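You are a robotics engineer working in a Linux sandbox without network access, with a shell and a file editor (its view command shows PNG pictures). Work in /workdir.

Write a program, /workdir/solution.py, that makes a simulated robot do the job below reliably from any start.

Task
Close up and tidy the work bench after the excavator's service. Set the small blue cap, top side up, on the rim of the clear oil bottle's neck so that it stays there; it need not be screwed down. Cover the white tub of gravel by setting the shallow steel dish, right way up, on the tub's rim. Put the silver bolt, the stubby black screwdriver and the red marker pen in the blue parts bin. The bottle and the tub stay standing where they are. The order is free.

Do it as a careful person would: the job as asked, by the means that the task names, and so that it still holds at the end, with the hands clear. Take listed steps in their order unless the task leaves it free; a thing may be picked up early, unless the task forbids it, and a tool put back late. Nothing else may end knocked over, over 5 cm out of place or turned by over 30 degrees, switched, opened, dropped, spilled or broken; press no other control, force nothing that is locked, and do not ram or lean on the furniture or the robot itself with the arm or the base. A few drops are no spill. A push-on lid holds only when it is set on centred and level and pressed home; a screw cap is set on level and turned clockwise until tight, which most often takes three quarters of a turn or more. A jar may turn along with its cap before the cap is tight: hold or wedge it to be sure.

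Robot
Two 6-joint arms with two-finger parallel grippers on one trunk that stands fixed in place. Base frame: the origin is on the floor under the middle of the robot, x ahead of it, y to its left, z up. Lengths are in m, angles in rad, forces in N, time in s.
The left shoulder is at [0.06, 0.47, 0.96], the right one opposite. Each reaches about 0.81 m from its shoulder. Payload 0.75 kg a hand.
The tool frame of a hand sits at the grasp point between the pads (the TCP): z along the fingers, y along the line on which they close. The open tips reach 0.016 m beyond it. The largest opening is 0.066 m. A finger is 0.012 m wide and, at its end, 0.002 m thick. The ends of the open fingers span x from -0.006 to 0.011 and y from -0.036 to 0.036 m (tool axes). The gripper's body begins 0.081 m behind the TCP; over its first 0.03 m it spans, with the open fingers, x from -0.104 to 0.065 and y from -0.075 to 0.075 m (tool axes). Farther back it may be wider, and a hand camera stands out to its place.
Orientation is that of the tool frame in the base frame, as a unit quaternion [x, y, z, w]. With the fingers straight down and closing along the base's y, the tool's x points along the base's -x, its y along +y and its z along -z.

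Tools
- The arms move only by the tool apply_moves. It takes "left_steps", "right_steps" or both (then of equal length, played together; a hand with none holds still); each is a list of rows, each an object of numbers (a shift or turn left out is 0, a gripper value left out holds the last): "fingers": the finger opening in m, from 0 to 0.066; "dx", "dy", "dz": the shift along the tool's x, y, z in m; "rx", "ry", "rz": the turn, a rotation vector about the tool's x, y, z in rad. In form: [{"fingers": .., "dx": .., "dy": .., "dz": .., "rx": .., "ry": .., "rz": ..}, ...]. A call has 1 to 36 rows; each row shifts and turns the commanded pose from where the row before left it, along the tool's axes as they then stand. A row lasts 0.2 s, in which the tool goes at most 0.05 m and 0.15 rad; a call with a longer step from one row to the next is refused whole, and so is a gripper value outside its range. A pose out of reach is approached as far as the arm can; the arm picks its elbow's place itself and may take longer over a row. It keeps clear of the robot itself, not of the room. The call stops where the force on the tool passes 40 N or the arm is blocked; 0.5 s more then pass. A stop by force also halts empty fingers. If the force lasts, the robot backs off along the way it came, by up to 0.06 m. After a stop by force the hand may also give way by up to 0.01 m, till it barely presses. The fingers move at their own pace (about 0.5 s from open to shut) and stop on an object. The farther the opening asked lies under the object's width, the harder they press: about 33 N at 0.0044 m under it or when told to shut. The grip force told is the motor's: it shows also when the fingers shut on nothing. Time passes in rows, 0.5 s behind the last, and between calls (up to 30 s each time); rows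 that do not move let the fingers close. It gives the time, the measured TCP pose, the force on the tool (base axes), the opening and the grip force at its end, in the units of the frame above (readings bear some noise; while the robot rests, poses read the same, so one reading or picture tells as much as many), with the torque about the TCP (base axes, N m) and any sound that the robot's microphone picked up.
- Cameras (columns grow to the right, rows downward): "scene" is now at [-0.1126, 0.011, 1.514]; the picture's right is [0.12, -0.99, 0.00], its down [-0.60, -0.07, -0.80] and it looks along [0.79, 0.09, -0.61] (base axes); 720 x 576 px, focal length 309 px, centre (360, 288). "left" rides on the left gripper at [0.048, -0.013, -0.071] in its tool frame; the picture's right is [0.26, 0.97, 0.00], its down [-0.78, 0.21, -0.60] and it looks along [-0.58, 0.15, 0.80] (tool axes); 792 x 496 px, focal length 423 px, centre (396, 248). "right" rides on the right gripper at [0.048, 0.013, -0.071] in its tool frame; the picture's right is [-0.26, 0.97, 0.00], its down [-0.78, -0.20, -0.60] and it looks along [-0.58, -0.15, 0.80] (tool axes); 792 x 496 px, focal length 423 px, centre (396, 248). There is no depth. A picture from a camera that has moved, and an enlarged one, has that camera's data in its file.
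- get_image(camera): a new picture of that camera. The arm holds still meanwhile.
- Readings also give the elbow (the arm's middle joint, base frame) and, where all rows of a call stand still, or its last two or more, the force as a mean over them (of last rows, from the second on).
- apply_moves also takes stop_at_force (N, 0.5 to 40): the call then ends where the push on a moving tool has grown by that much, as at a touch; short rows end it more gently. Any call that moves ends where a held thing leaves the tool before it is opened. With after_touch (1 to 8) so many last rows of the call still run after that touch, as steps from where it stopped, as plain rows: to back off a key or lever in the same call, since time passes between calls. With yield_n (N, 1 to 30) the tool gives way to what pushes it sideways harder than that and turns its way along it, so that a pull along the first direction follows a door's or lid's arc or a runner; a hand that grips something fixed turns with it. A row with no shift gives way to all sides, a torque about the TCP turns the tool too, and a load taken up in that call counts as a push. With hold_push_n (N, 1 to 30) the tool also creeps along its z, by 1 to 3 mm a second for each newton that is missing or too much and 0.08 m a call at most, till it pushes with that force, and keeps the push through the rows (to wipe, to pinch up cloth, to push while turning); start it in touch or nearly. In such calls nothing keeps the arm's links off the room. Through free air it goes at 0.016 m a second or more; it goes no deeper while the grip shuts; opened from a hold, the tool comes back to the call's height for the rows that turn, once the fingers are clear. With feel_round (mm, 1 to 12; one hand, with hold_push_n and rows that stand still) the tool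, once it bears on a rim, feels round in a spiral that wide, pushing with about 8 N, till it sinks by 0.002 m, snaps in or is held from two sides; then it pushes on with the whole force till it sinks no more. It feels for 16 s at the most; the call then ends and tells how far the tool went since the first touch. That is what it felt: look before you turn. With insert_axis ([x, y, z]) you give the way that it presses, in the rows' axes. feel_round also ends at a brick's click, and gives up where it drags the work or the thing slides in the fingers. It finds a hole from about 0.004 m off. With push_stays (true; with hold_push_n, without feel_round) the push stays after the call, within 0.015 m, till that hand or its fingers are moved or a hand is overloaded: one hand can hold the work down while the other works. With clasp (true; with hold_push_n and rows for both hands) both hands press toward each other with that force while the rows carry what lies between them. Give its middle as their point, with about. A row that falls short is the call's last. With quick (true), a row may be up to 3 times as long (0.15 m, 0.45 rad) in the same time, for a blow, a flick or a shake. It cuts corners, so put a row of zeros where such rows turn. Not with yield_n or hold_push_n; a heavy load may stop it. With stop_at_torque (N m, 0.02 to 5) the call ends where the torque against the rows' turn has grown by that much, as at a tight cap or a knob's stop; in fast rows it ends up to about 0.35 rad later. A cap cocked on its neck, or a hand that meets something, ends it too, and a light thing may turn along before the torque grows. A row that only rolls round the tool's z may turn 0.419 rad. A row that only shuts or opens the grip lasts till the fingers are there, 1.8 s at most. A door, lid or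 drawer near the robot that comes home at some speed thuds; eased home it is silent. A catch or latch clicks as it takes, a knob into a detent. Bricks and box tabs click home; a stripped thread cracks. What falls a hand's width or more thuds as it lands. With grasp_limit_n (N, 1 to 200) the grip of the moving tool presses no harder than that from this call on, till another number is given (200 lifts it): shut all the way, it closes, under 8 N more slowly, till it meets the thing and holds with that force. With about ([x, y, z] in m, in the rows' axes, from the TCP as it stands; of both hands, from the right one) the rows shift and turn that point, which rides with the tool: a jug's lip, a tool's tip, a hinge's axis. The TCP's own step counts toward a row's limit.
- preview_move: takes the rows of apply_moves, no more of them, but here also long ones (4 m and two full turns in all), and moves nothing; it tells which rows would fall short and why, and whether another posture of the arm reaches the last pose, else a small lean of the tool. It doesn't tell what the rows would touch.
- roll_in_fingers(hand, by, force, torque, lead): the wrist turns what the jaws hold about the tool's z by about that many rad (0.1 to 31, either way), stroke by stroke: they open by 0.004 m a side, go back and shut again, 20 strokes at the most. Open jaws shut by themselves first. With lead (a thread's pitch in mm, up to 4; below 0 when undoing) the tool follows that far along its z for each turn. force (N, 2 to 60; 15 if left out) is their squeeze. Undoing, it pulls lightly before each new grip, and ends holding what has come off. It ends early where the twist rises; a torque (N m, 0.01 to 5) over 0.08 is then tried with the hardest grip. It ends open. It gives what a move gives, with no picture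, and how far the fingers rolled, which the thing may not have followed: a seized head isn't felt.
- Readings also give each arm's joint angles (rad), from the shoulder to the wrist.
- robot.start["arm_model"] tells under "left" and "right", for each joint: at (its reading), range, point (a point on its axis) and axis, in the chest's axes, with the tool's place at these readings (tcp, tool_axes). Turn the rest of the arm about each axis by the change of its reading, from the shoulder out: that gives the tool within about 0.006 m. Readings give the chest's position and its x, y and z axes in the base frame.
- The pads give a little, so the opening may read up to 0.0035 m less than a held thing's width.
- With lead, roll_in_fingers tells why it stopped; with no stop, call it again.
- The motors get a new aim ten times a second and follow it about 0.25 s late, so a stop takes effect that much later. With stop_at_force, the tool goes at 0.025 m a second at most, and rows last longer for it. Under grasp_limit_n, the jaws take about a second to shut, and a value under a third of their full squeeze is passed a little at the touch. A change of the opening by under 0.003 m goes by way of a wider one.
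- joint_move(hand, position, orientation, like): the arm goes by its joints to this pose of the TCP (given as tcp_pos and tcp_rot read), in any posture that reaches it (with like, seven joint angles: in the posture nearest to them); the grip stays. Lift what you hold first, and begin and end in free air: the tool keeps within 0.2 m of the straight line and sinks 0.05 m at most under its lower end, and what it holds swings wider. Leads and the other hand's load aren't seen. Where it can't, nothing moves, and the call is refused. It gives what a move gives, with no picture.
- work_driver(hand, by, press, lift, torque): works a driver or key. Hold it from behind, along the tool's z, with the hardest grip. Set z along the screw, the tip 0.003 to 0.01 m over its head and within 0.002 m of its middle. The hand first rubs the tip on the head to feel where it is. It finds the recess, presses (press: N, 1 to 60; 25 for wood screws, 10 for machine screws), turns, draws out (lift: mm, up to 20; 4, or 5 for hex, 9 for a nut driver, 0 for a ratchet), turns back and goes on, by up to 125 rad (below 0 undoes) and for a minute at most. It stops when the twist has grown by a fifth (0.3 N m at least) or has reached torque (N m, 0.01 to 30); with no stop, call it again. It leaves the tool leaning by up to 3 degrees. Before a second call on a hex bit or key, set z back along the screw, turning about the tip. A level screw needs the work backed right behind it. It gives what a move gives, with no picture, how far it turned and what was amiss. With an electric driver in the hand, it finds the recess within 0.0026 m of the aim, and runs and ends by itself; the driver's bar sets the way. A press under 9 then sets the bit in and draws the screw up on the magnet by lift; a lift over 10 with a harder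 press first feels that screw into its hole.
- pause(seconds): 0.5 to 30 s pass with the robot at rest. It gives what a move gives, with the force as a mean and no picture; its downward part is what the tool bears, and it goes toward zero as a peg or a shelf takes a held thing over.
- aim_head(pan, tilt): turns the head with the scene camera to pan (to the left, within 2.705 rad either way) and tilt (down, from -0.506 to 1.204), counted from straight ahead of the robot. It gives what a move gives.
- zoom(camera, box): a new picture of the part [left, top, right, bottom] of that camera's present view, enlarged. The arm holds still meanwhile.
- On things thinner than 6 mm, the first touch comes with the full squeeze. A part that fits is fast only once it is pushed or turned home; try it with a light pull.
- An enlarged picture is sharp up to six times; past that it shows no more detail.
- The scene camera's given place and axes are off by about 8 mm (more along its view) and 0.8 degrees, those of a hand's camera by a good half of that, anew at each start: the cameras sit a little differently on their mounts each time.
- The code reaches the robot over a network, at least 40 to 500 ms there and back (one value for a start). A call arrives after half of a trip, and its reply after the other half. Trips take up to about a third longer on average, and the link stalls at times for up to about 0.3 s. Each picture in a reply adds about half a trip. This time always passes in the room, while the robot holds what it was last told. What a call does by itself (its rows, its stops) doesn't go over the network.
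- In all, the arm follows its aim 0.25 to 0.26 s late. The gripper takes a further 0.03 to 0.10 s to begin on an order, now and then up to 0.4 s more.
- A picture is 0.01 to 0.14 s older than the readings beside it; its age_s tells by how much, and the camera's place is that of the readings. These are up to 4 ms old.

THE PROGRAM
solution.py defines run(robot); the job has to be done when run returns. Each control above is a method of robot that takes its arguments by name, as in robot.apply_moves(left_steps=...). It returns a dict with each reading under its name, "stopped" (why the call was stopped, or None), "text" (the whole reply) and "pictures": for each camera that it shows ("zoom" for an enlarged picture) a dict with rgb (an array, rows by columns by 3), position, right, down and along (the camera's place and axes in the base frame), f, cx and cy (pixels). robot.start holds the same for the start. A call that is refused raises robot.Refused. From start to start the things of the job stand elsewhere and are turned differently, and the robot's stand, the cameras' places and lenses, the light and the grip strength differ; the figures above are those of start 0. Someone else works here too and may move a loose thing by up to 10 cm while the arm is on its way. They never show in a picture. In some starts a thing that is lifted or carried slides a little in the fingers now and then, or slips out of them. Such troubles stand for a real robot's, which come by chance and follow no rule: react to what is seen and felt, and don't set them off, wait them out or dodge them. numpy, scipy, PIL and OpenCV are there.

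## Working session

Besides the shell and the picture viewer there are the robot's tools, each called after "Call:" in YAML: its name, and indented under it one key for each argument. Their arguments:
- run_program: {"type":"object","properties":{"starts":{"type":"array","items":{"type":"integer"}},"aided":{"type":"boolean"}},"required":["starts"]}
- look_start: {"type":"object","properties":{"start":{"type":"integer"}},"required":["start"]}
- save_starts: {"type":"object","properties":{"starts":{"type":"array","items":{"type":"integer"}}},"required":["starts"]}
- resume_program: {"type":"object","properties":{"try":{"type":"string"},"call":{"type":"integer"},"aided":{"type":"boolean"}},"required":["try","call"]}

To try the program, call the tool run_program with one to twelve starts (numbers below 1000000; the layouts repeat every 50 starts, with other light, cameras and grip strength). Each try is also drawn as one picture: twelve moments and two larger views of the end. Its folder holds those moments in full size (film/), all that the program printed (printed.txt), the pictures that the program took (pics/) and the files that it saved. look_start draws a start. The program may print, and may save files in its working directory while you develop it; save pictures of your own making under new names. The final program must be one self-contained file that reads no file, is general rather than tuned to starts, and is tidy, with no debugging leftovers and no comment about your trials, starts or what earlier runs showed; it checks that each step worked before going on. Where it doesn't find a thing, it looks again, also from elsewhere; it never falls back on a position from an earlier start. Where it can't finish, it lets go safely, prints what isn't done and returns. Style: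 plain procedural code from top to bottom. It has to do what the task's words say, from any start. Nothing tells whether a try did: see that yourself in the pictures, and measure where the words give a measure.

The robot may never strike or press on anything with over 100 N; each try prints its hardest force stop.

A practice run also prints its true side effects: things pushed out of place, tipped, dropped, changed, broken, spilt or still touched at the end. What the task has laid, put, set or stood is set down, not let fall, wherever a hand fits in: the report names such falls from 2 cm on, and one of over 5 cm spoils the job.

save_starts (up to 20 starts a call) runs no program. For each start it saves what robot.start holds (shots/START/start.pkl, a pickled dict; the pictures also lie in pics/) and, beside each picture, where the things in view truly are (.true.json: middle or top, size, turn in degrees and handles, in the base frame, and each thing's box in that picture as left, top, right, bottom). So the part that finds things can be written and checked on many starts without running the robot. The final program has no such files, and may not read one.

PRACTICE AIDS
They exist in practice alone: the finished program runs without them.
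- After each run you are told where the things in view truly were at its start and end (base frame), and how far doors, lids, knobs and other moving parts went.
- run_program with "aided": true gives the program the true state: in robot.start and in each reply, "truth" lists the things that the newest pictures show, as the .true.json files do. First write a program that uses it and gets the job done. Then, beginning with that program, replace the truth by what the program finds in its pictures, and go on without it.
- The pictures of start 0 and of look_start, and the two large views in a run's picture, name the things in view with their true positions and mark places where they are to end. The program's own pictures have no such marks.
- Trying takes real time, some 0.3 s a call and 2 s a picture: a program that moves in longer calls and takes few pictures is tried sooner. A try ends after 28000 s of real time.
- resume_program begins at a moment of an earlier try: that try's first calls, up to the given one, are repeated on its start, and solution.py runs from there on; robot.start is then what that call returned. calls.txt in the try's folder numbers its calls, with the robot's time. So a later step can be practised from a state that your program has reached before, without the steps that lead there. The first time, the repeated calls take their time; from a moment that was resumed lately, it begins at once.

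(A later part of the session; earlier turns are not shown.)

```bash
cd /workdir && cat parts/p0_head.py parts/p1_arm.py
```

```text
"""Close up and tidy the work bench: cap on the bottle, dish on the tub, small parts in the bin."""
import itertools
from types import SimpleNamespace

import cv2
import numpy as np
from scipy.ndimage import gaussian_filter1d
from scipy.optimize import least_squares, minimize
from scipy.spatial.transform import Rotation

HANDS = ("left", "right")
BENCH_Z = 0.9
UP = np.array([0.0, 0.0, 1.0])


class Trouble(Exception):
    """A step that did not work and has to be tried anew."""


# ---------------------------------------------------------------- geometry

def turn(axis, angle):
    """Rotation matrices about the x, y or z axis (0, 1 or 2)."""
    c, s = np.cos(angle), np.sin(angle)
    i, j = (axis + 1) % 3, (axis + 2) % 3
    m = np.zeros(np.shape(c) + (3, 3))
    m[..., axis, axis] = 1
    m[..., i, i], m[..., i, j], m[..., j, i], m[..., j, j] = c, -s, s, c
    return m


def rotation(vector):
    return Rotation.from_rotvec(vector).as_matrix()


def rotation_vector(matrix):
    return Rotation.from_matrix(matrix).as_rotvec()


def frame(position, axes):
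    """Poses as 4 x 4 matrices."""
    position, axes = np.asarray(position, float), np.asarray(axes, float)
    pose = np.zeros(np.broadcast_shapes(position.shape[:-1], axes.shape[:-2]) + (4, 4))
    pose[..., :3, :3], pose[..., :3, 3], pose[..., 3, 3] = axes, position, 1
    return pose


def shifted(pose, offset):
    return frame(pose[..., :3, 3] + offset, pose[..., :3, :3])


def carry(pose, points):
    """Points given in a pose's axes, in the base frame."""
    return points @ np.swapaxes(pose[..., :3, :3], -1, -2) + pose[..., None, :3, 3]


def length(vectors):
    return np.linalg.norm(vectors, axis=-1)


def unit(vectors):
    return vectors / np.maximum(length(vectors), 1e-9)[..., None]


def excess(value):
    return np.maximum(value, 0)


def heading(angle):
    return np.stack([np.cos(angle), np.sin(angle), np.zeros(np.shape(angle))], -1)


def grid(*values):
    """All combinations of the values, one flat array for each argument."""
    return [a.ravel() for a in np.meshgrid(*values, indexing="ij")]


def block(xs, ys, zs):
    """Points that fill a box; each argument is from, to and count."""
    return np.stack(grid(*(np.linspace(*span) for span in (xs, ys, zs))), -1)


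# ---------------------------------------------------------------- the arms

SHOULDER = {"left": np.array([0.06, 0.47, 0.96]), "right": np.array([0.06, -0.47, 0.96])}
UPPER_ARM, FOREARM, WRIST = np.array([0.06, 0.0, 0.3]), 0.3, 0.2
JOINT_LOW = np.array([-1.5, -1.2, 0.5, -1.9, 0.25, -2.95])
JOINT_HIGH = np.array([1.5, 1.12, 2.5, 1.9, 2.15, 2.95])
# With the elbow straighter than this, the joints' friction alone can read as enough force for a stop.
STRETCHED = 1.0
OPEN, EMPTY, STILL = 0.066, 0.0012, {"dx": 0.0}


def link_frames(hand, q):
    """Poses of upper arm, forearm, wrist housing and tool."""
    q = np.asarray(q)
    upper = turn(2, q[..., 0]) @ turn(1, q[..., 1])
    elbow = SHOULDER[hand] + upper @ UPPER_ARM
    fore = upper @ turn(1, q[..., 2] - np.pi / 2)
    wrist = elbow + fore[..., 0] * FOREARM
    housing = fore @ turn(0, q[..., 3])
    tool = housing @ turn(1, q[..., 4]) @ turn(0, q[..., 5]) @ turn(1, np.pi / 2)
    return (frame(SHOULDER[hand], upper), frame(elbow, fore), frame(wrist, housing),
            frame(wrist + tool[..., 2] * WRIST, tool))


def tool_at(hand, q):
    return link_frames(hand, q)[3]


def solve_joints(hand, pose):
    """Joint angles for tool poses, elbow up."""
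    axes = pose[..., :3, :3]
    wrist = pose[..., :3, 3] - axes[..., 2] * WRIST - SHOULDER[hand]
    upper, bend = length(UPPER_ARM), np.arctan2(UPPER_ARM[0], UPPER_ARM[2])
    cosine = (length(wrist) ** 2 - upper ** 2 - FOREARM ** 2) / (2 * upper * FOREARM)
    elbow = np.arccos(np.clip(cosine, -1, 1))
    rise = (np.arctan2(wrist[..., 2], length(wrist[..., :2]))
            + np.arctan2(FOREARM * np.sin(elbow), upper + FOREARM * np.cos(elbow)))
    waist = np.arctan2(wrist[..., 1], wrist[..., 0])
    fore = turn(2, waist) @ turn(1, elbow - rise)
    m = np.swapaxes(fore, -1, -2) @ axes @ turn(1, -np.pi / 2)
    return np.stack([waist, np.pi / 2 - bend - rise, elbow + bend,
                     np.arctan2(m[..., 1, 0], -m[..., 2, 0]),
                     np.arccos(np.clip(m[..., 0, 0], -1, 1)),
                     np.arctan2(m[..., 0, 1], m[..., 0, 2])], -1)


def joints_for(hand, pose):
    """Joint angles for tool poses; NaN where the arm does not get there."""
    q = solve_joints(hand, pose)
    return np.where(((q > JOINT_LOW) & (q < JOINT_HIGH)).all(-1)[..., None], q, np.nan)


def bearing(hand, point):
    """Direction of a point as seen from the shoulder."""
    away = np.asarray(point)[..., :2] - SHOULDER[hand][:2]
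    return np.arctan2(away[..., 1], away[..., 0])


def pointing(direction, lean, roll):
    """Tool axes: fingers down, leaning out toward a direction, rolled about themselves."""
    return turn(2, direction) @ turn(1, np.pi - lean) @ turn(2, roll)


def arm_errors(hand, calibration):
    """How an arm's foot is displaced, and how far its joints lie from their readings."""
    numbers = calibration[ARM_PART[hand]]
    tilt = rotation(numbers[15:18])
    return frame(SHOULDER[hand] + numbers[12:15] - tilt @ SHOULDER[hand], tilt), numbers[:6]


def tool_for_reading(hand, reading, calibration):
    foot, offsets = arm_errors(hand, calibration)
    return foot @ tool_at(hand, reading + offsets)


def reading_for(S, hand, q):
    foot, offsets = arm_errors(hand, S.calibration)
    return solve_joints(hand, np.linalg.inv(foot) @ tool_at(hand, q)) - offsets


def read_joints(S, hand):
    axes = Rotation.from_quat(S.reply[hand + "_tcp_rot"]).as_matrix()
    return solve_joints(hand, frame(S.reply[hand + "_tcp_pos"], axes))


def true_tool(S, hand):
    return tool_for_reading(hand, read_joints(S, hand), S.calibration)


def true_joints(S, hand):
    """The posture in which a faultless arm would hold its tool as this one does."""
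    return solve_joints(hand, true_tool(S, hand))


def finger_gap(S, hand):
    return S.reply[hand + "_finger_gap"]


def trailing(hand, q):
    """Reading minus aim of each joint after a move up and after a move down its scale."""
    reach = [(pose[:3, 3] - SHOULDER[hand]) @ heading(q[0]) for pose in link_frames(hand, q)]
    shoulder = max(np.dot(reach, [0, 0.047, 0.052, 0.026]), 0.009)
    return (-np.array([0.003, 0.002, 0.010, 0.003, 0.003, 0.003]),
            np.array([0.003, shoulder, 0.008, 0.003, 0.007, 0.003]))


def tool_rows(hand, aims, pace):
    """Rows of apply_moves that take the tool through these joint angles."""
    aims = np.array(aims)
    poses = tool_at(hand, aims)
    steps = np.linalg.inv(poses[:-1]) @ poses[1:]
    effort = np.maximum(length(steps[:, :3, 3]) / 0.044, length(rotation_vector(steps[:, :3, :3])) / 0.13)
    effort = np.r_[0, np.cumsum(effort / pace + 1e-6)]
    marks = np.linspace(0, effort[-1], int(effort[-1]) + 2)
    poses = tool_at(hand, np.stack([np.interp(marks, effort, joint) for joint in aims.T], -1))
    steps = np.linalg.inv(poses[:-1]) @ poses[1:]
    rows = np.c_[steps[:, :3, 3], rotation_vector(steps[:, :3, :3])]
    return [dict(zip(("dx", "dy", "dz", "rx", "ry", "rz"), map(float, row))) for row in rows]


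def play(S, hand, rows):
    """Play some rows; gives the reason if they were stopped."""
    for first in range(0, len(rows), 36):
        try:
            S.reply = S.robot.apply_moves(**{hand + "_steps": rows[first:first + 36]})
        except S.robot.Refused as refusal:
            raise Trouble(f"a move of the {hand} arm was refused: {refusal}") from refusal
        if S.reply["stopped"]:
            S.lag[hand] = np.mean(trailing(hand, read_joints(S, hand)), 0)
            break
    return S.reply["stopped"]


def send(S, hand, rows):
    """Move an arm; tells whether it went all the way. Only a stretched arm may be stopped without a fault."""
    stopped = play(S, hand, rows)
    if stopped and ("force" not in stopped or read_joints(S, hand)[2] > STRETCHED):
        raise Trouble(f"the {hand} arm was {stopped}")
    return not stopped


def follow(S, hand, q, pace):
    """Move to true joint angles, aiming ahead by what each joint will trail."""
    here, q = read_joints(S, hand), reading_for(S, hand, q)
    lag = np.where(np.abs(q - here) < 0.002, S.lag[hand], np.where(q > here, *trailing(hand, q)))
    shares = np.linspace(0, 1, int(np.abs(q - here).max() / 0.05) + 2)[1:, None]
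    aims = np.r_[[here - S.lag[hand]], here + shares * (q - here) - lag]
    if send(S, hand, tool_rows(hand, aims, pace) + [STILL]):
        here = read_joints(S, hand)
        S.lag[hand] = np.clip(here - aims[-1], *trailing(hand, here))


def nudge(S, hand, change):
    """Change the joints' aims a little, as they stand."""
    aim = read_joints(S, hand) - S.lag[hand]
    if send(S, hand, tool_rows(hand, [aim, aim + change], 0.1) + [STILL]):
        S.lag[hand] = read_joints(S, hand) - aim - change


def miss(S, hand, q):
    """Distance of the fingertips and the gripper's body from where these joints put them."""
    points = np.array([[0, 0, 0.01], [0.03, 0, 0], [0, 0.03, -0.03]])
    return length(carry(true_tool(S, hand), points) - carry(tool_at(hand, q), points)).max()


def raised(q, angle):
    """Postures with the shoulder lifted."""
    return q - np.multiply.outer(angle, [0, 1, 0, 0, 0, 0])


def at_height(hand, q, height):
    """Postures whose shoulder is turned till the tool stands at a height."""
    for _ in range(3):
        tool = tool_at(hand, q)[..., :3, 3]
        q = raised(q, (height - tool[..., 2]) / length(tool[..., :2] - SHOULDER[hand][:2]))
    return q


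def move_to(S, hand, q, pace, tolerance=0.02):
    """Go to a posture and make sure that the arm has got there."""
    for allowed in (0.004, tolerance, tolerance + 0.008, tolerance + 0.008):
        if miss(S, hand, q) > allowed:
            follow(S, hand, q, pace)
    if miss(S, hand, q) > tolerance + 0.008:
        raise Trouble(f"something holds the {hand} arm up")


def take_aim(S, hand, target, point, tolerance):
    """Turn the light wrist till lowering the shoulder alone will bring a point of the tool to its place."""
    def error(q):
        lowered = tool_at(hand, at_height(hand, q, target[2, 3]))
        return (carry(lowered, point[None]) - carry(target, point[None]))[..., 0, :2]

    for _ in range(5):
        q = true_joints(S, hand)
        if length(error(q)) < tolerance:
            break
        slopes = (error(q + 0.001 * np.eye(6)[3:5]) - error(q)) / 0.001
        q[3:5] -= np.linalg.solve(slopes @ slopes.T + 0.03 ** 2 * np.eye(2), slopes @ error(q))
        follow(S, hand, q, pace=0.5)


def lower(S, hand, height, press):
    """Lower the tool by the shoulder alone, to a height or till it bears on something; gives how far it stays above."""
    # A shoulder that last moved up does not follow till its aim has come through the slack of its friction.
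    if S.lag[hand][1] > 0.025:
        nudge(S, hand, -raised(np.zeros(6), S.lag[hand][1] - 0.018))
    tool = true_tool(S, hand)[:3, 3]
    slack = excess(S.lag[hand][1] + 0.005) * length((tool - SHOULDER[hand])[:2])
    above, lost = tool[2] - height, -slack
    while above > 0.0007 and lost < press:
        q, step = true_joints(S, hand), np.clip(0.5 * above, 0.002, 0.006)
        nudge(S, hand, at_height(hand, q, height + above - step) - q)
        before, above = above, true_tool(S, hand)[2, 3] - height
        lost = max(lost + step - (before - above), -slack if height + above > tool[2] - 0.003 else 0)
    return above


def descend(S, hand, target, height, point):
    """Line up over a pose of the tool, and come down toward it by the shoulder alone."""
    move_to(S, hand, at_height(hand, solve_joints(hand, target), true_tool(S, hand)[2, 3]), 0.4, 0.01)
    take_aim(S, hand, target, point, 0.002)
    move_to(S, hand, at_height(hand, true_joints(S, hand), target[2, 3] + height), 0.4, 0.012)


def hover(S, hand, target, point):
    """Come to rest just above a pose of the tool, on the way down to it."""
    descend(S, hand, target, 0.02, point)
    lower(S, hand, target[2, 3] + 0.008, 0.012)
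    take_aim(S, hand, target, point, 0.0012)


def lifted(hand, q, height):
    """A posture with the tool higher: straight up, or by the shoulder where that would stretch the arm."""
    pose = shifted(tool_at(hand, q), height * UP)
    straight = joints_for(hand, pose)
    return straight if straight[2] > STRETCHED else at_height(hand, q, pose[2, 3])


def lift(S, hand, height):
    move_to(S, hand, lifted(hand, true_joints(S, hand), height), 0.4, 0.015)


def set_fingers(S, hand, opening):
    """Open or shut the fingers; a stop halts them, and then the order is given again."""
    for _ in range(6):
        if abs(finger_gap(S, hand) - opening) < 0.002 or not play(S, hand, [{"fingers": float(opening)}, STILL, STILL]):
            return
    raise Trouble(f"the {hand} fingers do not move")
```

```bash
cd /workdir && cat parts/p5_plan.py
```

```text
# ---------------------------------------------------------------- planning

# Points on the undersides of gripper and arm.
GRIPPER = np.concatenate([
    block((-0.018, 0.018, 2), (-0.075, 0.075, 19), (-0.076, -0.076, 1)),
    block((-0.006, 0.006, 2), (-0.075, 0.075, 7), (-0.076, -0.076, 1)),
    block((-0.024, 0.024, 2), (-0.075, 0.075, 7), (-0.098, -0.098, 1)),
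    block((-0.047, 0, 6), (-0.024, 0.024, 4), (0, 0, 1)) @ turn(1, 0.436).T + [-0.061, 0, -0.114],
    block((-0.052, -0.03, 4), (-0.024, 0.024, 3), (-0.108, -0.108, 1)),
    block((-0.115, -0.045, 3), (-0.024, 0.024, 3), (-0.118, -0.118, 1)),
    block((-0.028, 0.028, 2), (-0.032, 0.032, 2), (-0.11, -0.22, 8))])
CAMERA_BODY = block((-0.012, 0.016, 4), (-0.01, 0.01, 3), (0.002, -0.016, 2))
FOREARM_BODY = block((-0.04, 0.32, 19), (-0.042, 0.042, 3), (-0.04, -0.04, 1))
FINGER_EDGES = np.concatenate([FINGER[:4] + share * (FINGER[4:] - FINGER[:4]) for share in np.linspace(0, 1.2, 7)]
                              + [KNUCKLE[3::5]])
NO_LOAD = np.zeros((0, 3))
# How things are gripped: the fingers' opening before and on the thing, height of the fingertips, turn round
# the thing, span along it, distance from its axis, slope of the gripped wall, the hand's bank, its most pitch,
# and what it costs to lift the thing and to set it down with a stretched arm.
GRIP_FIELDS = ("opening", "width", "tips", "round", "along", "radius", "slope", "bank", "pitch", "strain")
GRIPS = {name: SimpleNamespace(**dict(zip(GRIP_FIELDS, row))) for name, row in {
    "cap": (0.052, (0.028, 0.036), 0.0025, np.pi, (0, 0), 0, 0, 0, -0.25, (6, 6)),
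    "dish": (0.04, (0.0012, 0.008), 0.016, np.pi, (0, 0), 0.0675, 0.33, 0, 0.85, (1200, 150)),
    "marker": (0.034, (0.012, 0.021), 0.001, 0.5, (-0.02, 0.02), 0, 0, 0.36, 0.85, (10, 10)),
    "screwdriver": (0.05, (0.024, 0.039), 0.002, 0.5, (-0.028, -0.018), 0, 0, 0.42, 0.85, (10, 10)),
    "bolt": (0.026, (0.005, 0.02), 0.0005, 0.9, (-0.008, 0.002), 0, 0, 0.33, 0.85, (10, 10)),
    "bin": (0.04, (0.0012, 0.014), 0.1, np.pi, (-0.05, 0.05), 0.071, 0, 0, 0.85, (20, 20))}.items()}
# From how far, and at what slant, a hand's camera looks at each goal.
LOOKS = {"bin": (0.32, 0.0), "tub": (0.25, 0.5), "bottle": (0.17, 0.6)}
# Margins round the things, and what it costs to come within each.
MARGINS, MARGIN_COSTS = np.array([0.004, 0.007, 0.011, 0.017, 0.026]), np.array([30, 12, 2.5, 1, 0.5])
FLOOR_CORNER, FLOOR_CELL, FLOOR_SHAPE = np.array([0.1, -0.85]), 0.002, (450, 850)
EASY, TIGHT, BLOCKED = 12.0, 24.0, 45.0
LIFT, MOST_FALL, SLIDE = 0.04, 0.042, 0.036
# The wrist stays this far ahead of the waist's axis; near that axis the arm would swing round.
WRIST_AHEAD = 0.16


def height_map(things, bench=True):
    """For each cell of the bench and each margin, the height under which a point is within that margin."""
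    heights = np.zeros(FLOOR_SHAPE + MARGINS.shape, np.float32) + np.float32(BENCH_Z + MARGINS if bench else 0)
    for name, pose in things.items():
        first = np.clip((pose[:2, 3] - 0.17 - FLOOR_CORNER) / FLOOR_CELL, 0, np.subtract(FLOOR_SHAPE, 170)).astype(int)
        points = FLOOR_CORNER + (first + np.moveaxis(np.mgrid[:170, :170], 0, -1) + 0.5) * FLOOR_CELL
        window = heights[first[0]:first[0] + 170, first[1]:first[1] + 170]
        for prism in PRISMS[name]:
            near = beside(prism, pose, points)[..., None] < MARGINS
            window[:] = np.maximum(window, near * (pose[2, 3] + prism[5] + MARGINS))
    return heights


def free_space(things, touching=()):
    """Height maps for the arm, and for fingers and load, which may come near what is named in touching."""
    rest = {name: pose for name, pose in things.items() if name not in touching}
    return SimpleNamespace(arm=height_map(things), fingers=height_map(rest, "bench" not in touching))


def grip_space(S, name):
    return free_space(S.things, ("bench", name, support(S, name)))


def headroom(heights, points):
    """How far sets of points stay above a height map, for each margin."""
    cells = [(points[..., k] - np.float32(FLOOR_CORNER[k])) / FLOOR_CELL for k in (0, 1)]
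    rows, columns = (np.clip(cells[k], 0, FLOOR_SHAPE[k] - 1).astype(np.int32) for k in (0, 1))
    under = heights.reshape(-1, len(MARGINS)).take(np.moveaxis(rows * FLOOR_SHAPE[1] + columns, -1, 0), 0)
    return (np.moveaxis(points[..., 2], -1, 0)[..., None] - under).min(0)


def crowding(space, hand, ways, gap, load=NO_LOAD):
    """Cost of how near an arm comes to things in ways (rows of postures), with a load's points in its tool's axes."""
    _, fore, _, tool = (pose.astype(np.float32) for pose in link_frames(hand, np.nan_to_num(ways)))
    fingers = np.concatenate([finger_points(FINGER_EDGES, side, np.expand_dims(gap, (-2, -1))) for side in (-1, 1)], -2)
    body = np.r_[GRIPPER, CAMERA_BODY + MOUNT[hand][:3, 3]]
    parts = [(space.arm, fore, FOREARM_BODY), (space.arm, tool, body), (space.fingers, tool, fingers)]
    if load.size:
        parts.append((space.fingers, tool, load[..., None, :, :]))
    room = np.min([headroom(heights, carry(pose, np.float32(points))) for heights, pose, points in parts], 0).min(-2)
    return np.clip(-room / 0.004, 0, 1) @ MARGIN_COSTS + 1000 * excess(-room[..., 0]) + 0 * ways.sum((-2, -1))


def awkwardness(hand, q, strain=6):
    """Cost of postures: near a joint's limit, stretched, with the wrist far rolled or the hand far tilted."""
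    room = np.minimum(q - JOINT_LOW, JOINT_HIGH - q)
    return ((2 * excess(1 - room / 0.3) ** 2).sum(-1) + 0.3 * q[..., 3] ** 2 + 0.03 * q[..., 5] ** 2
            + strain * excess(STRETCHED - q[..., 2]) ** 2 + 2.4 * (1 + tool_at(hand, q)[..., 2, 2]))


def grip_box(name):
    grip = GRIPS[name]
    return [-1, -1, -0.85, -1, grip.along[0]], [1, 1, grip.pitch, 1, grip.along[1]]


def past_middle(numbers):
    """Numbers from -1 to 1, of which the middle half count as zero."""
    return np.sign(numbers) * excess(2 * np.abs(numbers) - 1)


def grips_for(name, numbers):
    """Grips on a thing: the tool's pose in its axes before and after the fingers shut, their opening and a cost.

    The numbers are the turn round the thing, side, pitch, bank and place along it.
    A rod that is taken askew needs a wider opening, and turns square to the fingers as they shut."""
    grip, (angle, side, pitch, bank, along) = GRIPS[name], numbers.T
    angle = grip.round * (past_middle(angle) if name in RODS else np.round(angle) if name == "bin" else angle)
    skew = angle * (name in RODS)
    opening = (grip.opening + 0.012 * np.sin(np.abs(skew))) / np.cos(skew)
    bank = grip.bank * grip.opening / opening * past_middle(bank)
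    axes = turn(0, bank - grip.slope) @ turn(2, np.where(side > 0, np.pi, 0)) @ turn(1, np.pi + pitch)
    tips = fingertips(0 * opening if grip.slope else opening) - PAD
    pad = np.stack(np.broadcast_arrays(0, grip.radius, grip.tips - (tips * axes[:, None, 2]).sum(-1).min(-1)), -1)
    square = frame(pad - axes @ PAD, axes)
    seen_edge_on = excess(-0.35 - pitch) * (name == "dish")
    cost = 12 * np.abs(skew) + 4 * np.abs(bank) + 15 * bank ** 2 + 10 * seen_edge_on
    before, after = standing(along, 0, angle, 0) @ square, standing(along, 0, angle - skew, 0) @ square
    return SimpleNamespace(grip=before, hold=after, opening=opening, cost=cost)


def fingertips(gap):
    return np.concatenate([finger_points(FINGER[:2], side, np.expand_dims(gap, -1)) for side in (-1, 1)], -2)


def arc(hand, tool, heights):
    """Postures at some heights over poses of the tool, from where the shoulder alone brings it down."""
    return at_height(hand, joints_for(hand, tool)[..., None, :], tool[..., None, 2, 3] + heights)


def before_grip(hand, tool):
    """The posture from which the hand's camera has a last look at what is to be gripped."""
    offset = tool[..., :3, :3] @ [0.008, 0, -0.045]
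    offset[..., 2] = np.maximum(offset[..., 2], LIFT)
    return joints_for(hand, shifted(tool, offset))


def grip_cost(S, name, space, hand, tool, opening):
    """Cost of gripping a thing at some poses of the tool; postures that have failed before are shunned."""
    ways = np.concatenate([arc(hand, tool, [0, 0.025]), before_grip(hand, tool)[:, None]], 1)
    failures = sum(8 * np.exp(-(length(ways[:, 0, :5] - q[:5]) / 0.3) ** 2) for q in S.failures[hand])
    return awkwardness(hand, ways, GRIPS[name].strain[0]).mean(1) + crowding(space, hand, ways, opening) + failures


def goal_box(goal):
    """Range of x, y, turn, roll, tilt and gap over the seat, where a thing is set down."""
    if goal == "bin":
        return [-0.1, -0.06, -np.pi, -0.6, -0.8, 0.002], [0.1, 0.06, np.pi, 0.6, 0.8, 0.04]
    if goal == "bench":
        return [0.3, -0.55, -np.pi, 0, 0, 0], [0.66, 0.4, np.pi, 0, 0, 0]
    return [0, 0, -np.pi, 0, 0, 0], [0, 0, np.pi, 0, 0, 0]


def goal_poses(S, name, goal, numbers):
    x, y, yaw, roll, tilt, gap = numbers.T
    axes = turn(1, tilt) @ turn(0, roll)
    poses = standing(x, y, yaw) @ frame([0, 0, 0], axes)
    if goal != "bench":
        poses = S.things[goal] @ poses
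    poses[:, 2, 3] = SEAT_Z[goal] + gap - (surface_points(name) @ axes[:, 2].T).min(0)
    return poses


def middle_of(name):
    """The point of a thing round which its weight lies."""
    return np.array([[np.mean(GRIPS[name].along), 0, AXIS_HEIGHT.get(name, 0)]])


def fall_height(name, goal, poses):
    """How far a thing's middle sinks when it is let go."""
    return carry(poses, middle_of(name))[..., 0, 2] - middle_of(name)[0, 2] - SEAT_Z[goal]


def bare_room(S, name):
    """For each cell of the map, how far round it the bench is bare or covered by this thing alone."""
    shown = on_level(S.map.camera, project(S.map.camera, carry(S.sources[name], surface_points(name))))
    hull = cv2.convexHull(((MAP_CORNER - shown[:, :2]) / CELL)[:, ::-1].astype(np.int32))
    own = morph(cv2.fillConvexPoly(np.zeros(MAP_SHAPE, np.uint8), hull, 1), cv2.MORPH_DILATE, 31)
    bare = morph((S.map.bare | own) & S.map.bench, cv2.MORPH_CLOSE, 25)
    return cv2.distanceTransform(bare.astype(np.uint8), cv2.DIST_L2, 5) * CELL


def goal_space(S, name, goal):
    # What lies loose in the bin may be brushed, so it counts as lower than it is.
    things = {other: shifted(pose, -0.012 * UP * (support(S, other) == "bin"))
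              for other, pose in others(S, name).items()}
    space = free_space(things, ("bench",) if goal == "bin" else ("bench", goal))
    space.room = bare_room(S, name) if goal == "bench" else None
    return space


def goal_cost(S, space, hand, name, goal, holds, numbers):
    poses, opening = goal_poses(S, name, goal, numbers), GRIPS[name].opening
    tool, cost = poses @ holds, 0.5 * numbers[:, 3] ** 2 + numbers[:, 4] ** 2
    if goal == "bin":
        fall = fall_height(name, goal, poses)
        tips = carry(tool, fingertips(opening))
        cost += (fall / 0.014) ** 2 + 400 * excess(fall - 0.015) + 3000 * excess(fall + 0.005 - MOST_FALL)
        cost += 3000 * excess(SEAT_Z[goal] + 0.002 - tips[..., 2].min(-1))
        inside = carry(np.linalg.inv(S.things[goal]), np.concatenate([tips, carry(poses, surface_points(name))], -2))
        cost += 20000 * excess(np.abs(inside[..., :2]) - BIN_INSIDE).max((-2, -1))
    if goal == "bench":
        room = map_value(space.room, poses[:, :3, 3]) - length(surface_points(name)[:, :2]).max()
        cost += 100 * excess(0.04 - room) + 3000 * excess(0.005 - room)
    ways = arc(hand, tool, [0, 0.035, 0.07, 0.105] if goal == "bin" else [0, LIFT])
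    load = carry(np.linalg.inv(holds), surface_points(name))
    return cost + awkwardness(hand, ways[:, 0], GRIPS[name].strain[1]) + crowding(space, hand, ways, opening, load)


def plan_transfer(S, hand, name, goal, pick=True, then=None, like=None):
    """The best grip and place for taking a thing to a goal, from where another transfer may go on.

    The numbers searched are five for the grip, six for the place and the turn of the next grip."""
    here, there = grip_space(S, name), goal_space(S, name, goal)

    def gripping(numbers):
        grips = grips_for(name, numbers[:, :5])
        tools = [(here, hand, S.things[name] @ grips.grip, grips.opening)] if pick else []
        if then:
            lying = goal_poses(S, name, goal, numbers[:, 5:11]) @ standing(0, 0, numbers[:, 11], 0)
            tools.append((there, then.hand, lying @ then.grip, then.opening))
        return tools

    def placing(numbers):
        grips = grips_for(name, numbers[:, :5])
        return grips.cost + goal_cost(S, there, hand, name, goal, grips.hold, numbers[:, 5:11])

    def reach_there(numbers):
        holds = grips_for(name, numbers[:, :5]).hold
        return joints_for(hand, goal_poses(S, name, goal, numbers[:, 5:11]) @ holds).sum(1)

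    def reach_here(numbers):
        postures = [joints_for(arm, tool) + before_grip(arm, tool) for _, arm, tool, _ in gripping(numbers)]
        return np.hstack([numbers, *postures]).sum(1)

    def cost(numbers):
        return placing(numbers) + sum(grip_cost(S, name, *each) for each in gripping(numbers))

    free_turn = np.pi if then and name not in RODS else 0
    low, high = (a + b + [c] for a, b, c in zip(grip_box(name), goal_box(goal), (-free_turn, free_turn)))
    tries = random_tries(low, high, 100000 if then else 40000)
    tries = tries[np.isfinite(batched(reach_there, tries))]
    tries = tries[np.isfinite(batched(reach_here, tries))][:12000 if goal in ("bin", "bench") else 2000]
    if len(tries) > 2000:
        tries = tries[np.argsort(batched(placing, tries))[:2000]]
    if like:
        tries = np.r_[tries, [like.numbers]]
    numbers, total = search(cost, tries, low, high, 64 if goal == "bin" else 16)
    best = grips_for(name, numbers[None, :5])
    return SimpleNamespace(name=name, hand=hand, goal=goal, cost=total, numbers=numbers, then=then,
                           grip=best.grip[0], hold=best.hold[0], opening=best.opening[0],
                           target=goal_poses(S, name, goal, numbers[None, 5:11])[0])


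def choose_transfer(S, name):
    """Straight to the goal if that goes well, or else by way of a free spot on the bench."""
    goal = GOALS[name]
    hands = sorted(HANDS, key=lambda hand: length(S.things[goal][:2, 3] - SHOULDER[hand][:2]))
    plans = [plan_transfer(S, hands[0], name, goal)]
    if plans[0].cost > (10 if goal == "bin" else 1):
        plans.append(plan_transfer(S, hands[1], name, goal))
    if min(plan.cost for plan in plans) > EASY:
        ideal = plan_transfer(S, hands[0], name, goal, pick=False)
        plans.append(plan_transfer(S, hands[0], name, goal, like=ideal))
        detour = ideal.cost + 8 * (1 + S.detours[name])
        for hand in hands:
            if min(plan.cost for plan in plans) > detour:
                plans.append(plan_transfer(S, hand, name, "bench", then=ideal))
                plans[-1].cost += detour
    return min(plans, key=lambda plan: plan.cost)


def cost_among(S, name, things):
    """What the transfer of a thing would cost if things stood otherwise."""
    return choose_transfer(SimpleNamespace(**{**vars(S), "things": things}), name).cost


def all_else_done(S, name):
    """How things will stand when only one of them is left to do."""
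    things = {other: pose for other, pose in S.things.items() if other == name or other not in GOALS}
    for other, goal in GOALS.items():
        if other != name and other not in RODS and goal in things:
            things[other] = standing(*things[goal][:2, 3], 0, SEAT_Z[goal])
    return things


def plan_slide(S, name):
    """A grip on the top of one of the bin's long walls, for sliding the bin a little away from a thing."""
    pose, space, (low, high) = S.things["bin"], grip_space(S, "bin"), grip_box("bin")
    hand = min(HANDS, key=lambda hand: length(pose[:2, 3] - SHOULDER[hand][:2]))
    place = carry(np.linalg.inv(pose) @ S.things[name], middle_of(name))[0, :2]
    shift = SLIDE * pose[:3, :2] @ unit(np.clip(place, -BIN_HALF, BIN_HALF) - place)

    def cost(numbers):
        grips, ends = grips_for("bin", numbers), (pose, shifted(pose, shift))
        return sum(grip_cost(S, "bin", space, hand, end @ grips.grip, grips.opening) for end in ends)

    numbers, total = search(cost, random_tries(low, high, 2000), low, high, 16)
    best = grips_for("bin", numbers[None])
    return SimpleNamespace(name="bin", hand=hand, cost=total, grip=best.grip[0], opening=best.opening[0], shift=shift)


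def plan_placing(S, plan):
    """The best place at the goal for a thing as it now sits in the fingers."""
    space, (low, high) = goal_space(S, plan.name, plan.goal), goal_box(plan.goal)
    if plan.then:
        low, high = plan.numbers[5:11] - [0.02, 0.02, 0.1, 0, 0, 0], plan.numbers[5:11] + [0.02, 0.02, 0.1, 0, 0, 0]
    wide = plan.goal in ("bin", "bench") and not plan.then
    tries = np.r_[random_tries(low, high, 6000 if wide else 300), [np.clip(plan.numbers[5:11], low, high)]]

    def cost(numbers):
        turning = 1 - np.cos(numbers[:, 2] - plan.numbers[7])
        return turning + goal_cost(S, space, plan.hand, plan.name, plan.goal, plan.hold, numbers)

    numbers, total = search(cost, tries, low, high, 32 if wide else 4)
    if total > BLOCKED:
        raise Trouble(f"no way to set the {plan.name} down as it is held")
    plan.numbers[5:11], plan.target = numbers, goal_poses(S, plan.name, plan.goal, numbers[None])[0]


def plan_way(S, hand, goal):
    """Two postures by way of which an arm gets to a goal: one over its start, one over its end."""
    space, gap = free_space(S.things), finger_gap(S, hand)
    # A rod may swivel between the pads, so it crosses the bench with room to hang down.
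    swivels = (-1.4, -0.7, 0.7, 1.4) if S.held in RODS else ()
    hanging = np.concatenate([S.load] + [(S.load[::4] - PAD) @ turn(1, angle) + PAD for angle in swivels])

    def passage(a, b, count, load=S.load):
        ways = a[..., None, :] + np.linspace(0, 1, count)[:, None] * (b - a)[..., None, :]
        distance = length(np.diff(tool_at(hand, ways)[..., :3, 3], axis=-2)).sum(-1)
        costs = crowding(space, hand, ways[..., None, :], gap, load)
        return distance * (1 + 10 * costs.mean(-1)) + 0.2 * excess(costs.max(-1) - costs[..., [0, -1]].max(-1))

    def over(q):
        higher = [q] + [lifted(hand, q, height) for height in (0.04, 0.08, 0.12, 0.16)]
        vias = raised(np.array(higher), np.array([0, 0.1, 0.2, 0.35, 0.55])[:, None]).reshape(-1, 6)
        reach = (link_frames(hand, vias)[2][:, :3, 3] - SHOULDER[hand]) @ heading(q[0])
        return vias[(vias[:, 1] >= min(q[1], JOINT_LOW[1])) & (reach >= min(reach[0], WRIST_AHEAD))]

    start = true_joints(S, hand)
    first, last = over(start), over(goal)
    costs = passage(start, first, 12)[:, None] + passage(first[:, None], last, 24, hanging) + passage(goal, last, 12)
    i, j = np.unravel_index(costs.argmin(), costs.shape)
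    return first[i], last[j]


def plan_look(S, hand, goal, like):
    """A posture much like another from which the hand's camera sees a goal past the fingers."""
    points = surface_points(goal)
    if goal == "bin":
        points = block((-0.11, 0.11, 5), (-0.07, 0.07, 3), (0, 0, 1))
    points = carry(S.things[goal], points[points[:, 2] > points[:, 2].max() - 0.03])
    contents = [name for name in GOALS if support(S, name) == goal]
    space, screens = free_space(S.things), height_map(others(S, goal, *contents), False)
    camera, blind, (distance, slant) = tool_camera(S, hand), finger_mask(S, hand), LOOKS[goal]
    blind = morph(np.pad(blind, 300, constant_values=True), cv2.MORPH_DILATE, 21)
    depth = cv2.distanceTransform(blind.astype(np.uint8), cv2.DIST_L2, 3)

    def cost(q):
        tool = tool_at(hand, q)
        pixels = project(camera, carry(np.linalg.inv(tool), points)) + 300
        pixels = np.clip(pixels, 0, np.subtract(depth.shape[::-1], 1)).astype(int)
        covered = depth[pixels[..., 1], pixels[..., 0]]
        eye = (tool @ camera.pose)[:, :3, 3]
        rays = points[::3, None] + np.linspace(0.05, 0.8, 12)[:, None] * (eye[:, None, None] - points[::3, None])
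        hidden, away = (headroom(screens, rays)[..., 0] < 0).mean(-1), eye - points.mean(0)
        return ((20 * np.minimum(covered / 20, 1) + covered / 20).mean(-1) + 15 * hidden
                + (np.log(length(away) / distance) / 0.15) ** 2 + ((np.arccos(unit(away)[:, 2]) - slant) / 0.2) ** 2
                + 3 * crowding(space, hand, q[:, None], finger_gap(S, hand)) + awkwardness(hand, q)
                + ((q - like) ** 2) @ [2, 1, 1, 1, 1, 1])

    low, high = np.maximum(like - 0.9, JOINT_LOW + 0.03), np.minimum(like + 0.9, JOINT_HIGH - 0.03)
    return search(cost, random_tries(low, high, 3000), low, high, 16)[0]
```

```bash
cd /workdir && cat parts/p6_job.py
```

```text
# ---------------------------------------------------------------- looking around

# Where the left hand looks at the bench from above: its place, lean and roll. The right hand mirrors it.
SWEEP = (([0.33, 0.42, 1.17], 0, 0), ([0.5, 0.4, 1.17], 0.3, 1.5), ([0.5, 0.1, 1.17], 0.6, -1.0),
         ([0.42, 0.2, 1.17], 0.2, 2.6), ([0.42, 0.25, 1.17], 0.2, -1.4))
UPPER_ARM_BOX = block((-0.04, 0.1, 2), (-0.04, 0.04, 2), (0, 0.34, 2))
FOREARM_BOX = block((-0.04, 0.33, 2), (-0.045, 0.045, 2), (-0.04, 0.04, 2))


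def travel(S, hand, q):
    if not np.isfinite(q).all():
        raise Trouble(f"a place is out of the {hand} arm's reach")
    for posture, pace in zip((*plan_way(S, hand, q), q), (0.5, 1.0, 0.5)):
        move_to(S, hand, posture, pace)


def park(S):
    """Bring both arms out of the way; one that meets something tries again from higher up."""
    for hand in HANDS:
        home = joints_for(hand, frame([0.3, SHOULDER[hand][1], 1.19], pointing(0, 0, 0)))
        if miss(S, hand, home) > 0.02:
            try:
                travel(S, hand, home)
            except Trouble:
                lift(S, hand, LIFT)
                travel(S, hand, home)


def tie_in(S, shot, reach):
    tie = tie_to_map(S, shot, reach)
    if tie:
        S.ties.append(tie)
        refit_calibration(S)


def look(S, hand):
    """A view from a hand's camera, which also betters the calibration."""
    shot = hand_shot(S, hand)
    tie_in(S, shot, 15)
    return sight(S, shot)


def glance(S, name):
    """The scene camera's view of a thing's surroundings, without what the arms and their load cover."""
    middle = project(true_camera(S, S.scene), S.things[name][:3, 3] + size_of(name)[2] / 2 * UP)
    left, top = np.clip(middle / 4 + [-90, 72], 0, [540, 432])
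    shot = scene_shot(S, [int(left)], [int(top)])
    for hand in HANDS:
        upper, fore, _, tool = link_frames(hand, true_joints(S, hand))
        fingers = np.concatenate([finger_points(FINGER, side, finger_gap(S, hand)) for side in (-1, 1)])
        for pose, points in ((upper, UPPER_ARM_BOX), (fore, FOREARM_BOX), (tool, GRIPPER), (tool, fingers),
                             (tool, np.r_[S.load, [PAD]])):
            shot.seen &= ~outline_mask(true_camera(S, shot), carry(pose, points), shot.seen.shape, 8)
    return sight(S, shot)


def sweep(S, hand):
    """Shots of a hand's half of the bench from above."""
    side, shots = np.sign(SHOULDER[hand][1]), []
    set_fingers(S, hand, OPEN)
    for place, lean, roll in SWEEP:
        place = np.multiply(place, [1, side, 1])
        move_to(S, hand, joints_for(hand, frame(place, pointing(bearing(hand, place), lean, roll * side))), 1.0)
        shots.append(hand_shot(S, hand))
    park(S)
    return shots


def calibrate(S):
    """Fit the cameras and the arms' joints to one another by the bench's mottling; gives the hands' views."""
    park(S)
    S.reply = S.robot.aim_head(pan=0.0, tilt=0.77)
    S.scene, shots = scene_shot(S), []
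    draw_map(S)
    for hand in HANDS:
        own = sweep(S, hand)
        for shot in own:
            tie_in(S, shot, 60)
        S.fingertips.append(fingertip_pixels(S, own))
        shots += own
    draw_map(S)
    S.ties = [tie for tie in (tie_to_map(S, shot, 6) for shot in shots) if tie]
    refit_calibration(S)
    return [sight(S, shot) for shot in shots]


def survey(S, views=()):
    """With the arms out of the way, see in the scene camera's picture where everything is now."""
    park(S)
    S.scene, S.surveyed = scene_shot(S), S.reply["time"]
    draw_map(S)
    view = sight(S, S.scene)
    for name in LARGE + RODS + ("cap",):
        if name in S.things and support(S, name) != "bin":
            fit = expect(S, view, name)
            if fit.there and support(S, name) == "bench":
                note(S, name, fit.pose)
            elif fit.gone and not find_on_bench(S, [view], name) and support(S, name) == "bench":
                # A thing that is missing may lie on its goal and hide it.
                if all(other in S.things for other in GOALS if GOALS[other] == name):
                    del S.things[name]
        elif name not in S.things and name != S.held and not find_on_bench(S, [view], name):
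            find_on_bench(S, views, name)


def inspect(S, goal, hand=None):
    """Look from close by at what lies in or on a goal; a hand that is not there yet goes there and back."""
    place = S.things[goal][:3, 3] + (SEAT_Z[goal] - BENCH_Z + 0.15) * UP
    arm = hand or min(HANDS, key=lambda arm: length(place - SHOULDER[arm]))
    like = true_joints(S, arm) if hand else solve_joints(arm, frame(place, pointing(bearing(arm, place), 0.4, 0)))
    posture = plan_look(S, arm, goal, np.clip(like, JOINT_LOW, JOINT_HIGH))
    travel(S, arm, posture)
    set_fingers(S, arm, OPEN)
    view = look(S, arm)
    if goal == "bin":
        track(S, view, goal)
        find_in_bin(S, view)
    else:
        find_on_rim(S, view, next(name for name in GOALS if GOALS[name] == goal))
    park(S)


def seek(S, name):
    """Look from elsewhere for a thing that the scene camera does not show."""
    if GOALS.get(name) in S.things:
        inspect(S, GOALS[name])
    if name not in S.things:
        find_on_bench(S, [sight(S, shot) for hand in HANDS for shot in sweep(S, hand)], name)
    if name not in S.things:
        raise Trouble(f"the {name} is nowhere to be seen")


# ---------------------------------------------------------------- moving a thing

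MOST_DETOURS = 4


def check_grip(S, plan):
    if finger_gap(S, plan.hand) < EMPTY:
        raise Trouble(f"the {plan.name} has slipped out of the fingers")


def check_unmoved(S, view, name, tolerance):
    fit = expect(S, view, name)
    if fit.gone or fit.there and displacement(name, fit.pose, S.things[name]) > tolerance:
        raise Trouble(f"the {name} has moved")


def grasp(S, plan):
    """Go to a thing, looking at it on the way, and shut the fingers on it."""
    hand, name = plan.hand, plan.name
    set_fingers(S, hand, plan.opening)
    for _ in range(3):
        former = S.things[name]
        if not grip_cost(S, name, grip_space(S, name), hand, (former @ plan.grip)[None], plan.opening)[0] < BLOCKED:
            raise Trouble(f"the {name} needs another grip")
        travel(S, hand, before_grip(hand, former @ plan.grip))
        if not track(S, look(S, hand), name):
            del S.things[name]
            raise Trouble(f"the {name} is not where it was")
        if displacement(name, S.things[name], former) < 0.006:
            break
    tool = S.things[name] @ plan.grip
    hover(S, hand, tool, PAD)
    check_unmoved(S, sight(S, hand_shot(S, hand)), name, 0.008)
    if lower(S, hand, tool[2, 3], 0.005) > 0.005:
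        raise Trouble(f"the fingers do not get down round the {name}")
    set_fingers(S, hand, 0)
    if not GRIPS[name].width[0] < finger_gap(S, hand) < GRIPS[name].width[1]:
        raise Trouble(f"the {name} is not between the fingers")


def pick_up(S, plan):
    hand, name = plan.hand, plan.name
    grasp(S, plan)
    S.held, S.sources[name] = name, S.things.pop(name)
    plan.hold = shifted(plan.hold, (true_tool(S, hand) - S.sources[name] @ plan.grip)[2, 3] * UP)
    S.load = carry(np.linalg.inv(plan.hold), surface_points(name))
    lift(S, hand, LIFT)
    check_load(S, plan)


def check_load(S, plan):
    """Make sure that a thing is still held; what has to go on a rim is also measured in the fingers."""
    check_grip(S, plan)
    if plan.name not in RODS:
        see_load(S, sight(S, hand_shot(S, plan.hand)), plan)


def drawn_in(hand, tool, distance):
    """A pose a little nearer to the shoulder: a hand that bears on something drifts outward."""
    return shifted(tool, -distance * heading(bearing(hand, tool[:3, 3])))


def centre_cap(S, plan, inward):
    """Steer the cap over or onto the neck, with both in one picture; gives the tool's height at the rim."""
    hand = plan.hand
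    for _ in range(4):
        view = sight(S, hand_shot(S, hand))
        cap, seen = see_load(S, view, plan)
        neck = standing(*S.things["bottle"][:2, 3], 0, SEAT_Z["bottle"] + SINK)
        fit = fit_pose(screened(view, {"cap": cap}), "neck", neck, 0.005 * np.eye(3, 6))
        if not seen or fit.share < 0.15 or fit.score < SEEN_FROM["neck"]:
            raise Trouble("the cap and the neck are not both in sight")
        before = true_tool(S, hand)
        target = drawn_in(hand, shifted(before, fit.pose[:3, 3] - cap[:3, 3]), inward)
        if before[2, 3] < target[2, 3] + 0.001:
            follow(S, hand, at_height(hand, true_joints(S, hand), target[2, 3] + 0.012), 0.4)
        lower(S, hand, target[2, 3] + 0.004, 0.012)
        take_aim(S, hand, target, np.linalg.inv(plan.hold)[:3, 3], 0.0004)
        after = true_tool(S, hand)
        if length((after - before)[:3, 3]) < 0.001 or after[2, 3] < target[2, 3] - 0.005:
            break
    return target[2, 3]


def put_down(S, plan):
    hand, name, goal = plan.hand, plan.name, plan.goal
    if goal not in (*S.things, "bench"):
        raise Trouble(f"the {goal} is out of sight")
    plan_placing(S, plan)
    travel(S, hand, arc(hand, plan.target @ plan.hold, BIN_HEIGHT + 0.015 if goal == "bin" else LIFT + SINK)[0])
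    check_load(S, plan)
    tool, middle = plan.target @ plan.hold, np.linalg.inv(plan.hold)[:3, 3]
    if goal == "bin":
        check_unmoved(S, glance(S, goal), goal, 0.008)
        descend(S, hand, tool, 0.05, middle)
    if goal != "bench":
        check_unmoved(S, glance(S, goal), goal, 0.008 if goal == "bin" else 0.004)
    if goal in ("bin", "bench"):
        hover(S, hand, tool, middle)
        seated = lower(S, hand, tool[2, 3] - 0.001, 0.005) + fall_height(name, goal, plan.target) < MOST_FALL
    else:
        hover(S, hand, drawn_in(hand, shifted(tool, SINK * UP), 0.0025), middle)
        if name == "cap":
            seated = any(lower(S, hand, centre_cap(S, plan, inward) - 0.006, 0.004) < 0.0025
                         for inward in (0.001, 0.002, 0))
        else:
            seated = 0.002 < lower(S, hand, tool[2, 3] - 0.02, 0.006) < 0.047
    if not seated:
        raise Trouble(f"the {name} does not come to rest where it should")
    check_grip(S, plan)
    let_go(S, plan)
    S.things[name] = plan.target
    S.dropped.discard(name)


def let_go(S, plan):
    set_fingers(S, plan.hand, np.clip(finger_gap(S, plan.hand), GRIPS[plan.name].opening, OPEN))
    S.held, S.load = None, NO_LOAD
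    lift(S, plan.hand, LIFT)


def deliver(S, plan):
    """Put a held thing at its goal; if that does not work, on a free spot of the bench."""
    for goal in [plan.goal] * 3 + ["bench"] * 2:
        if goal != plan.goal:
            plan.goal, plan.then = goal, None
        try:
            return put_down(S, plan)
        except Trouble as trouble:
            check_grip(S, plan)
            print(f"Trying again: {trouble}.")
            lift(S, plan.hand, 0.025)
            survey(S)
            check_load(S, plan)
    raise Trouble(f"there is no place for the {plan.name}")


def give_up(S, plan):
    """Empty the hand; what it still holds is set back where it was taken from."""
    try:
        if S.held and finger_gap(S, plan.hand) > EMPTY:
            tool = S.sources[plan.name] @ plan.grip
            travel(S, plan.hand, arc(plan.hand, tool, LIFT)[0])
            lower(S, plan.hand, tool[2, 3], 0.012)
    finally:
        if S.held and finger_gap(S, plan.hand) <= EMPTY:
            S.dropped.add(plan.name)
        let_go(S, plan)


def transfer(S, plan):
    try:
        pick_up(S, plan)
        deliver(S, plan)
    except Trouble as trouble:
        print(f"Starting over: {trouble}.")
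        S.failures[plan.hand].append(solve_joints(plan.hand, S.sources[plan.name] @ plan.grip))
        return give_up(S, plan)
    if plan.goal == "bench":
        S.detours[plan.name] += 1
    else:
        inspect(S, plan.goal, plan.hand)


def make_room(S, name, cost):
    """Slide the bin away from a part that lies close by its wall, once at the most; tells whether that was tried."""
    if name not in RODS or S.bin_slid:
        return False
    plan = plan_slide(S, name)
    afterwards = {**S.things, "bin": shifted(S.things["bin"], plan.shift)}
    if plan.cost > BLOCKED or cost_among(S, name, afterwards) > 0.7 * min(cost, BLOCKED):
        return False
    try:
        grasp(S, plan)
        S.bin_slid = True
        move_to(S, plan.hand, solve_joints(plan.hand, shifted(true_tool(S, plan.hand), plan.shift)), 0.2, 0.01)
        note(S, "bin", shifted(S.things["bin"], plan.shift))
    finally:
        let_go(S, plan)
    return True


def bring(S, name, may_wait):
    """Get a thing to its goal; it may wait if that is hard, or easier once the others are out of the way."""
    for _ in range(4):
        if S.reply["time"] > S.surveyed:
            survey(S)
        for needed in (GOALS[name], name):
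            if needed not in S.things:
                seek(S, needed)
        if is_done(S, name):
            return
        if S.detours[name] > MOST_DETOURS:
            raise Trouble(f"the {name} keeps ending on the bench")
        S.sources[name] = S.things[name]
        plan = choose_transfer(S, name)
        if may_wait and plan.cost > EASY:
            if plan.cost > TIGHT or cost_among(S, name, all_else_done(S, name)) < 0.7 * plan.cost:
                return
        if plan.cost > TIGHT and make_room(S, name, plan.cost):
            continue
        if plan.cost > BLOCKED:
            raise Trouble(f"the {name} is hard to get at")
        transfer(S, plan)


# ---------------------------------------------------------------- the job

def run(robot):
    S = SimpleNamespace(robot=robot, reply=robot.start, lag={hand: np.zeros(6) for hand in HANDS},
                        calibration=np.zeros(len(CALIBRATION_SPREAD)), ties=[], fingertips=[],
                        things={}, sources={}, held=None, load=NO_LOAD, dropped=set(), bin_slid=False,
                        detours=dict.fromkeys(GOALS, 0), failures={hand: [] for hand in HANDS})
    try:
        survey(S, calibrate(S))
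        for may_wait, name in itertools.product((True, False, False), GOALS):
            try:
                bring(S, name, may_wait)
            except Trouble as trouble:
                print(f"Left for later: {trouble}.")
        park(S)
    except Trouble as trouble:
        print(f"Stopped: {trouble}.")
    undone = [f"the {name} has not been set down at the {goal}" for name, goal in GOALS.items()
              if name in S.dropped or not is_done(S, name)]
    print("Not done: " + "; ".join(undone) + "." if undone else "All done.")
```

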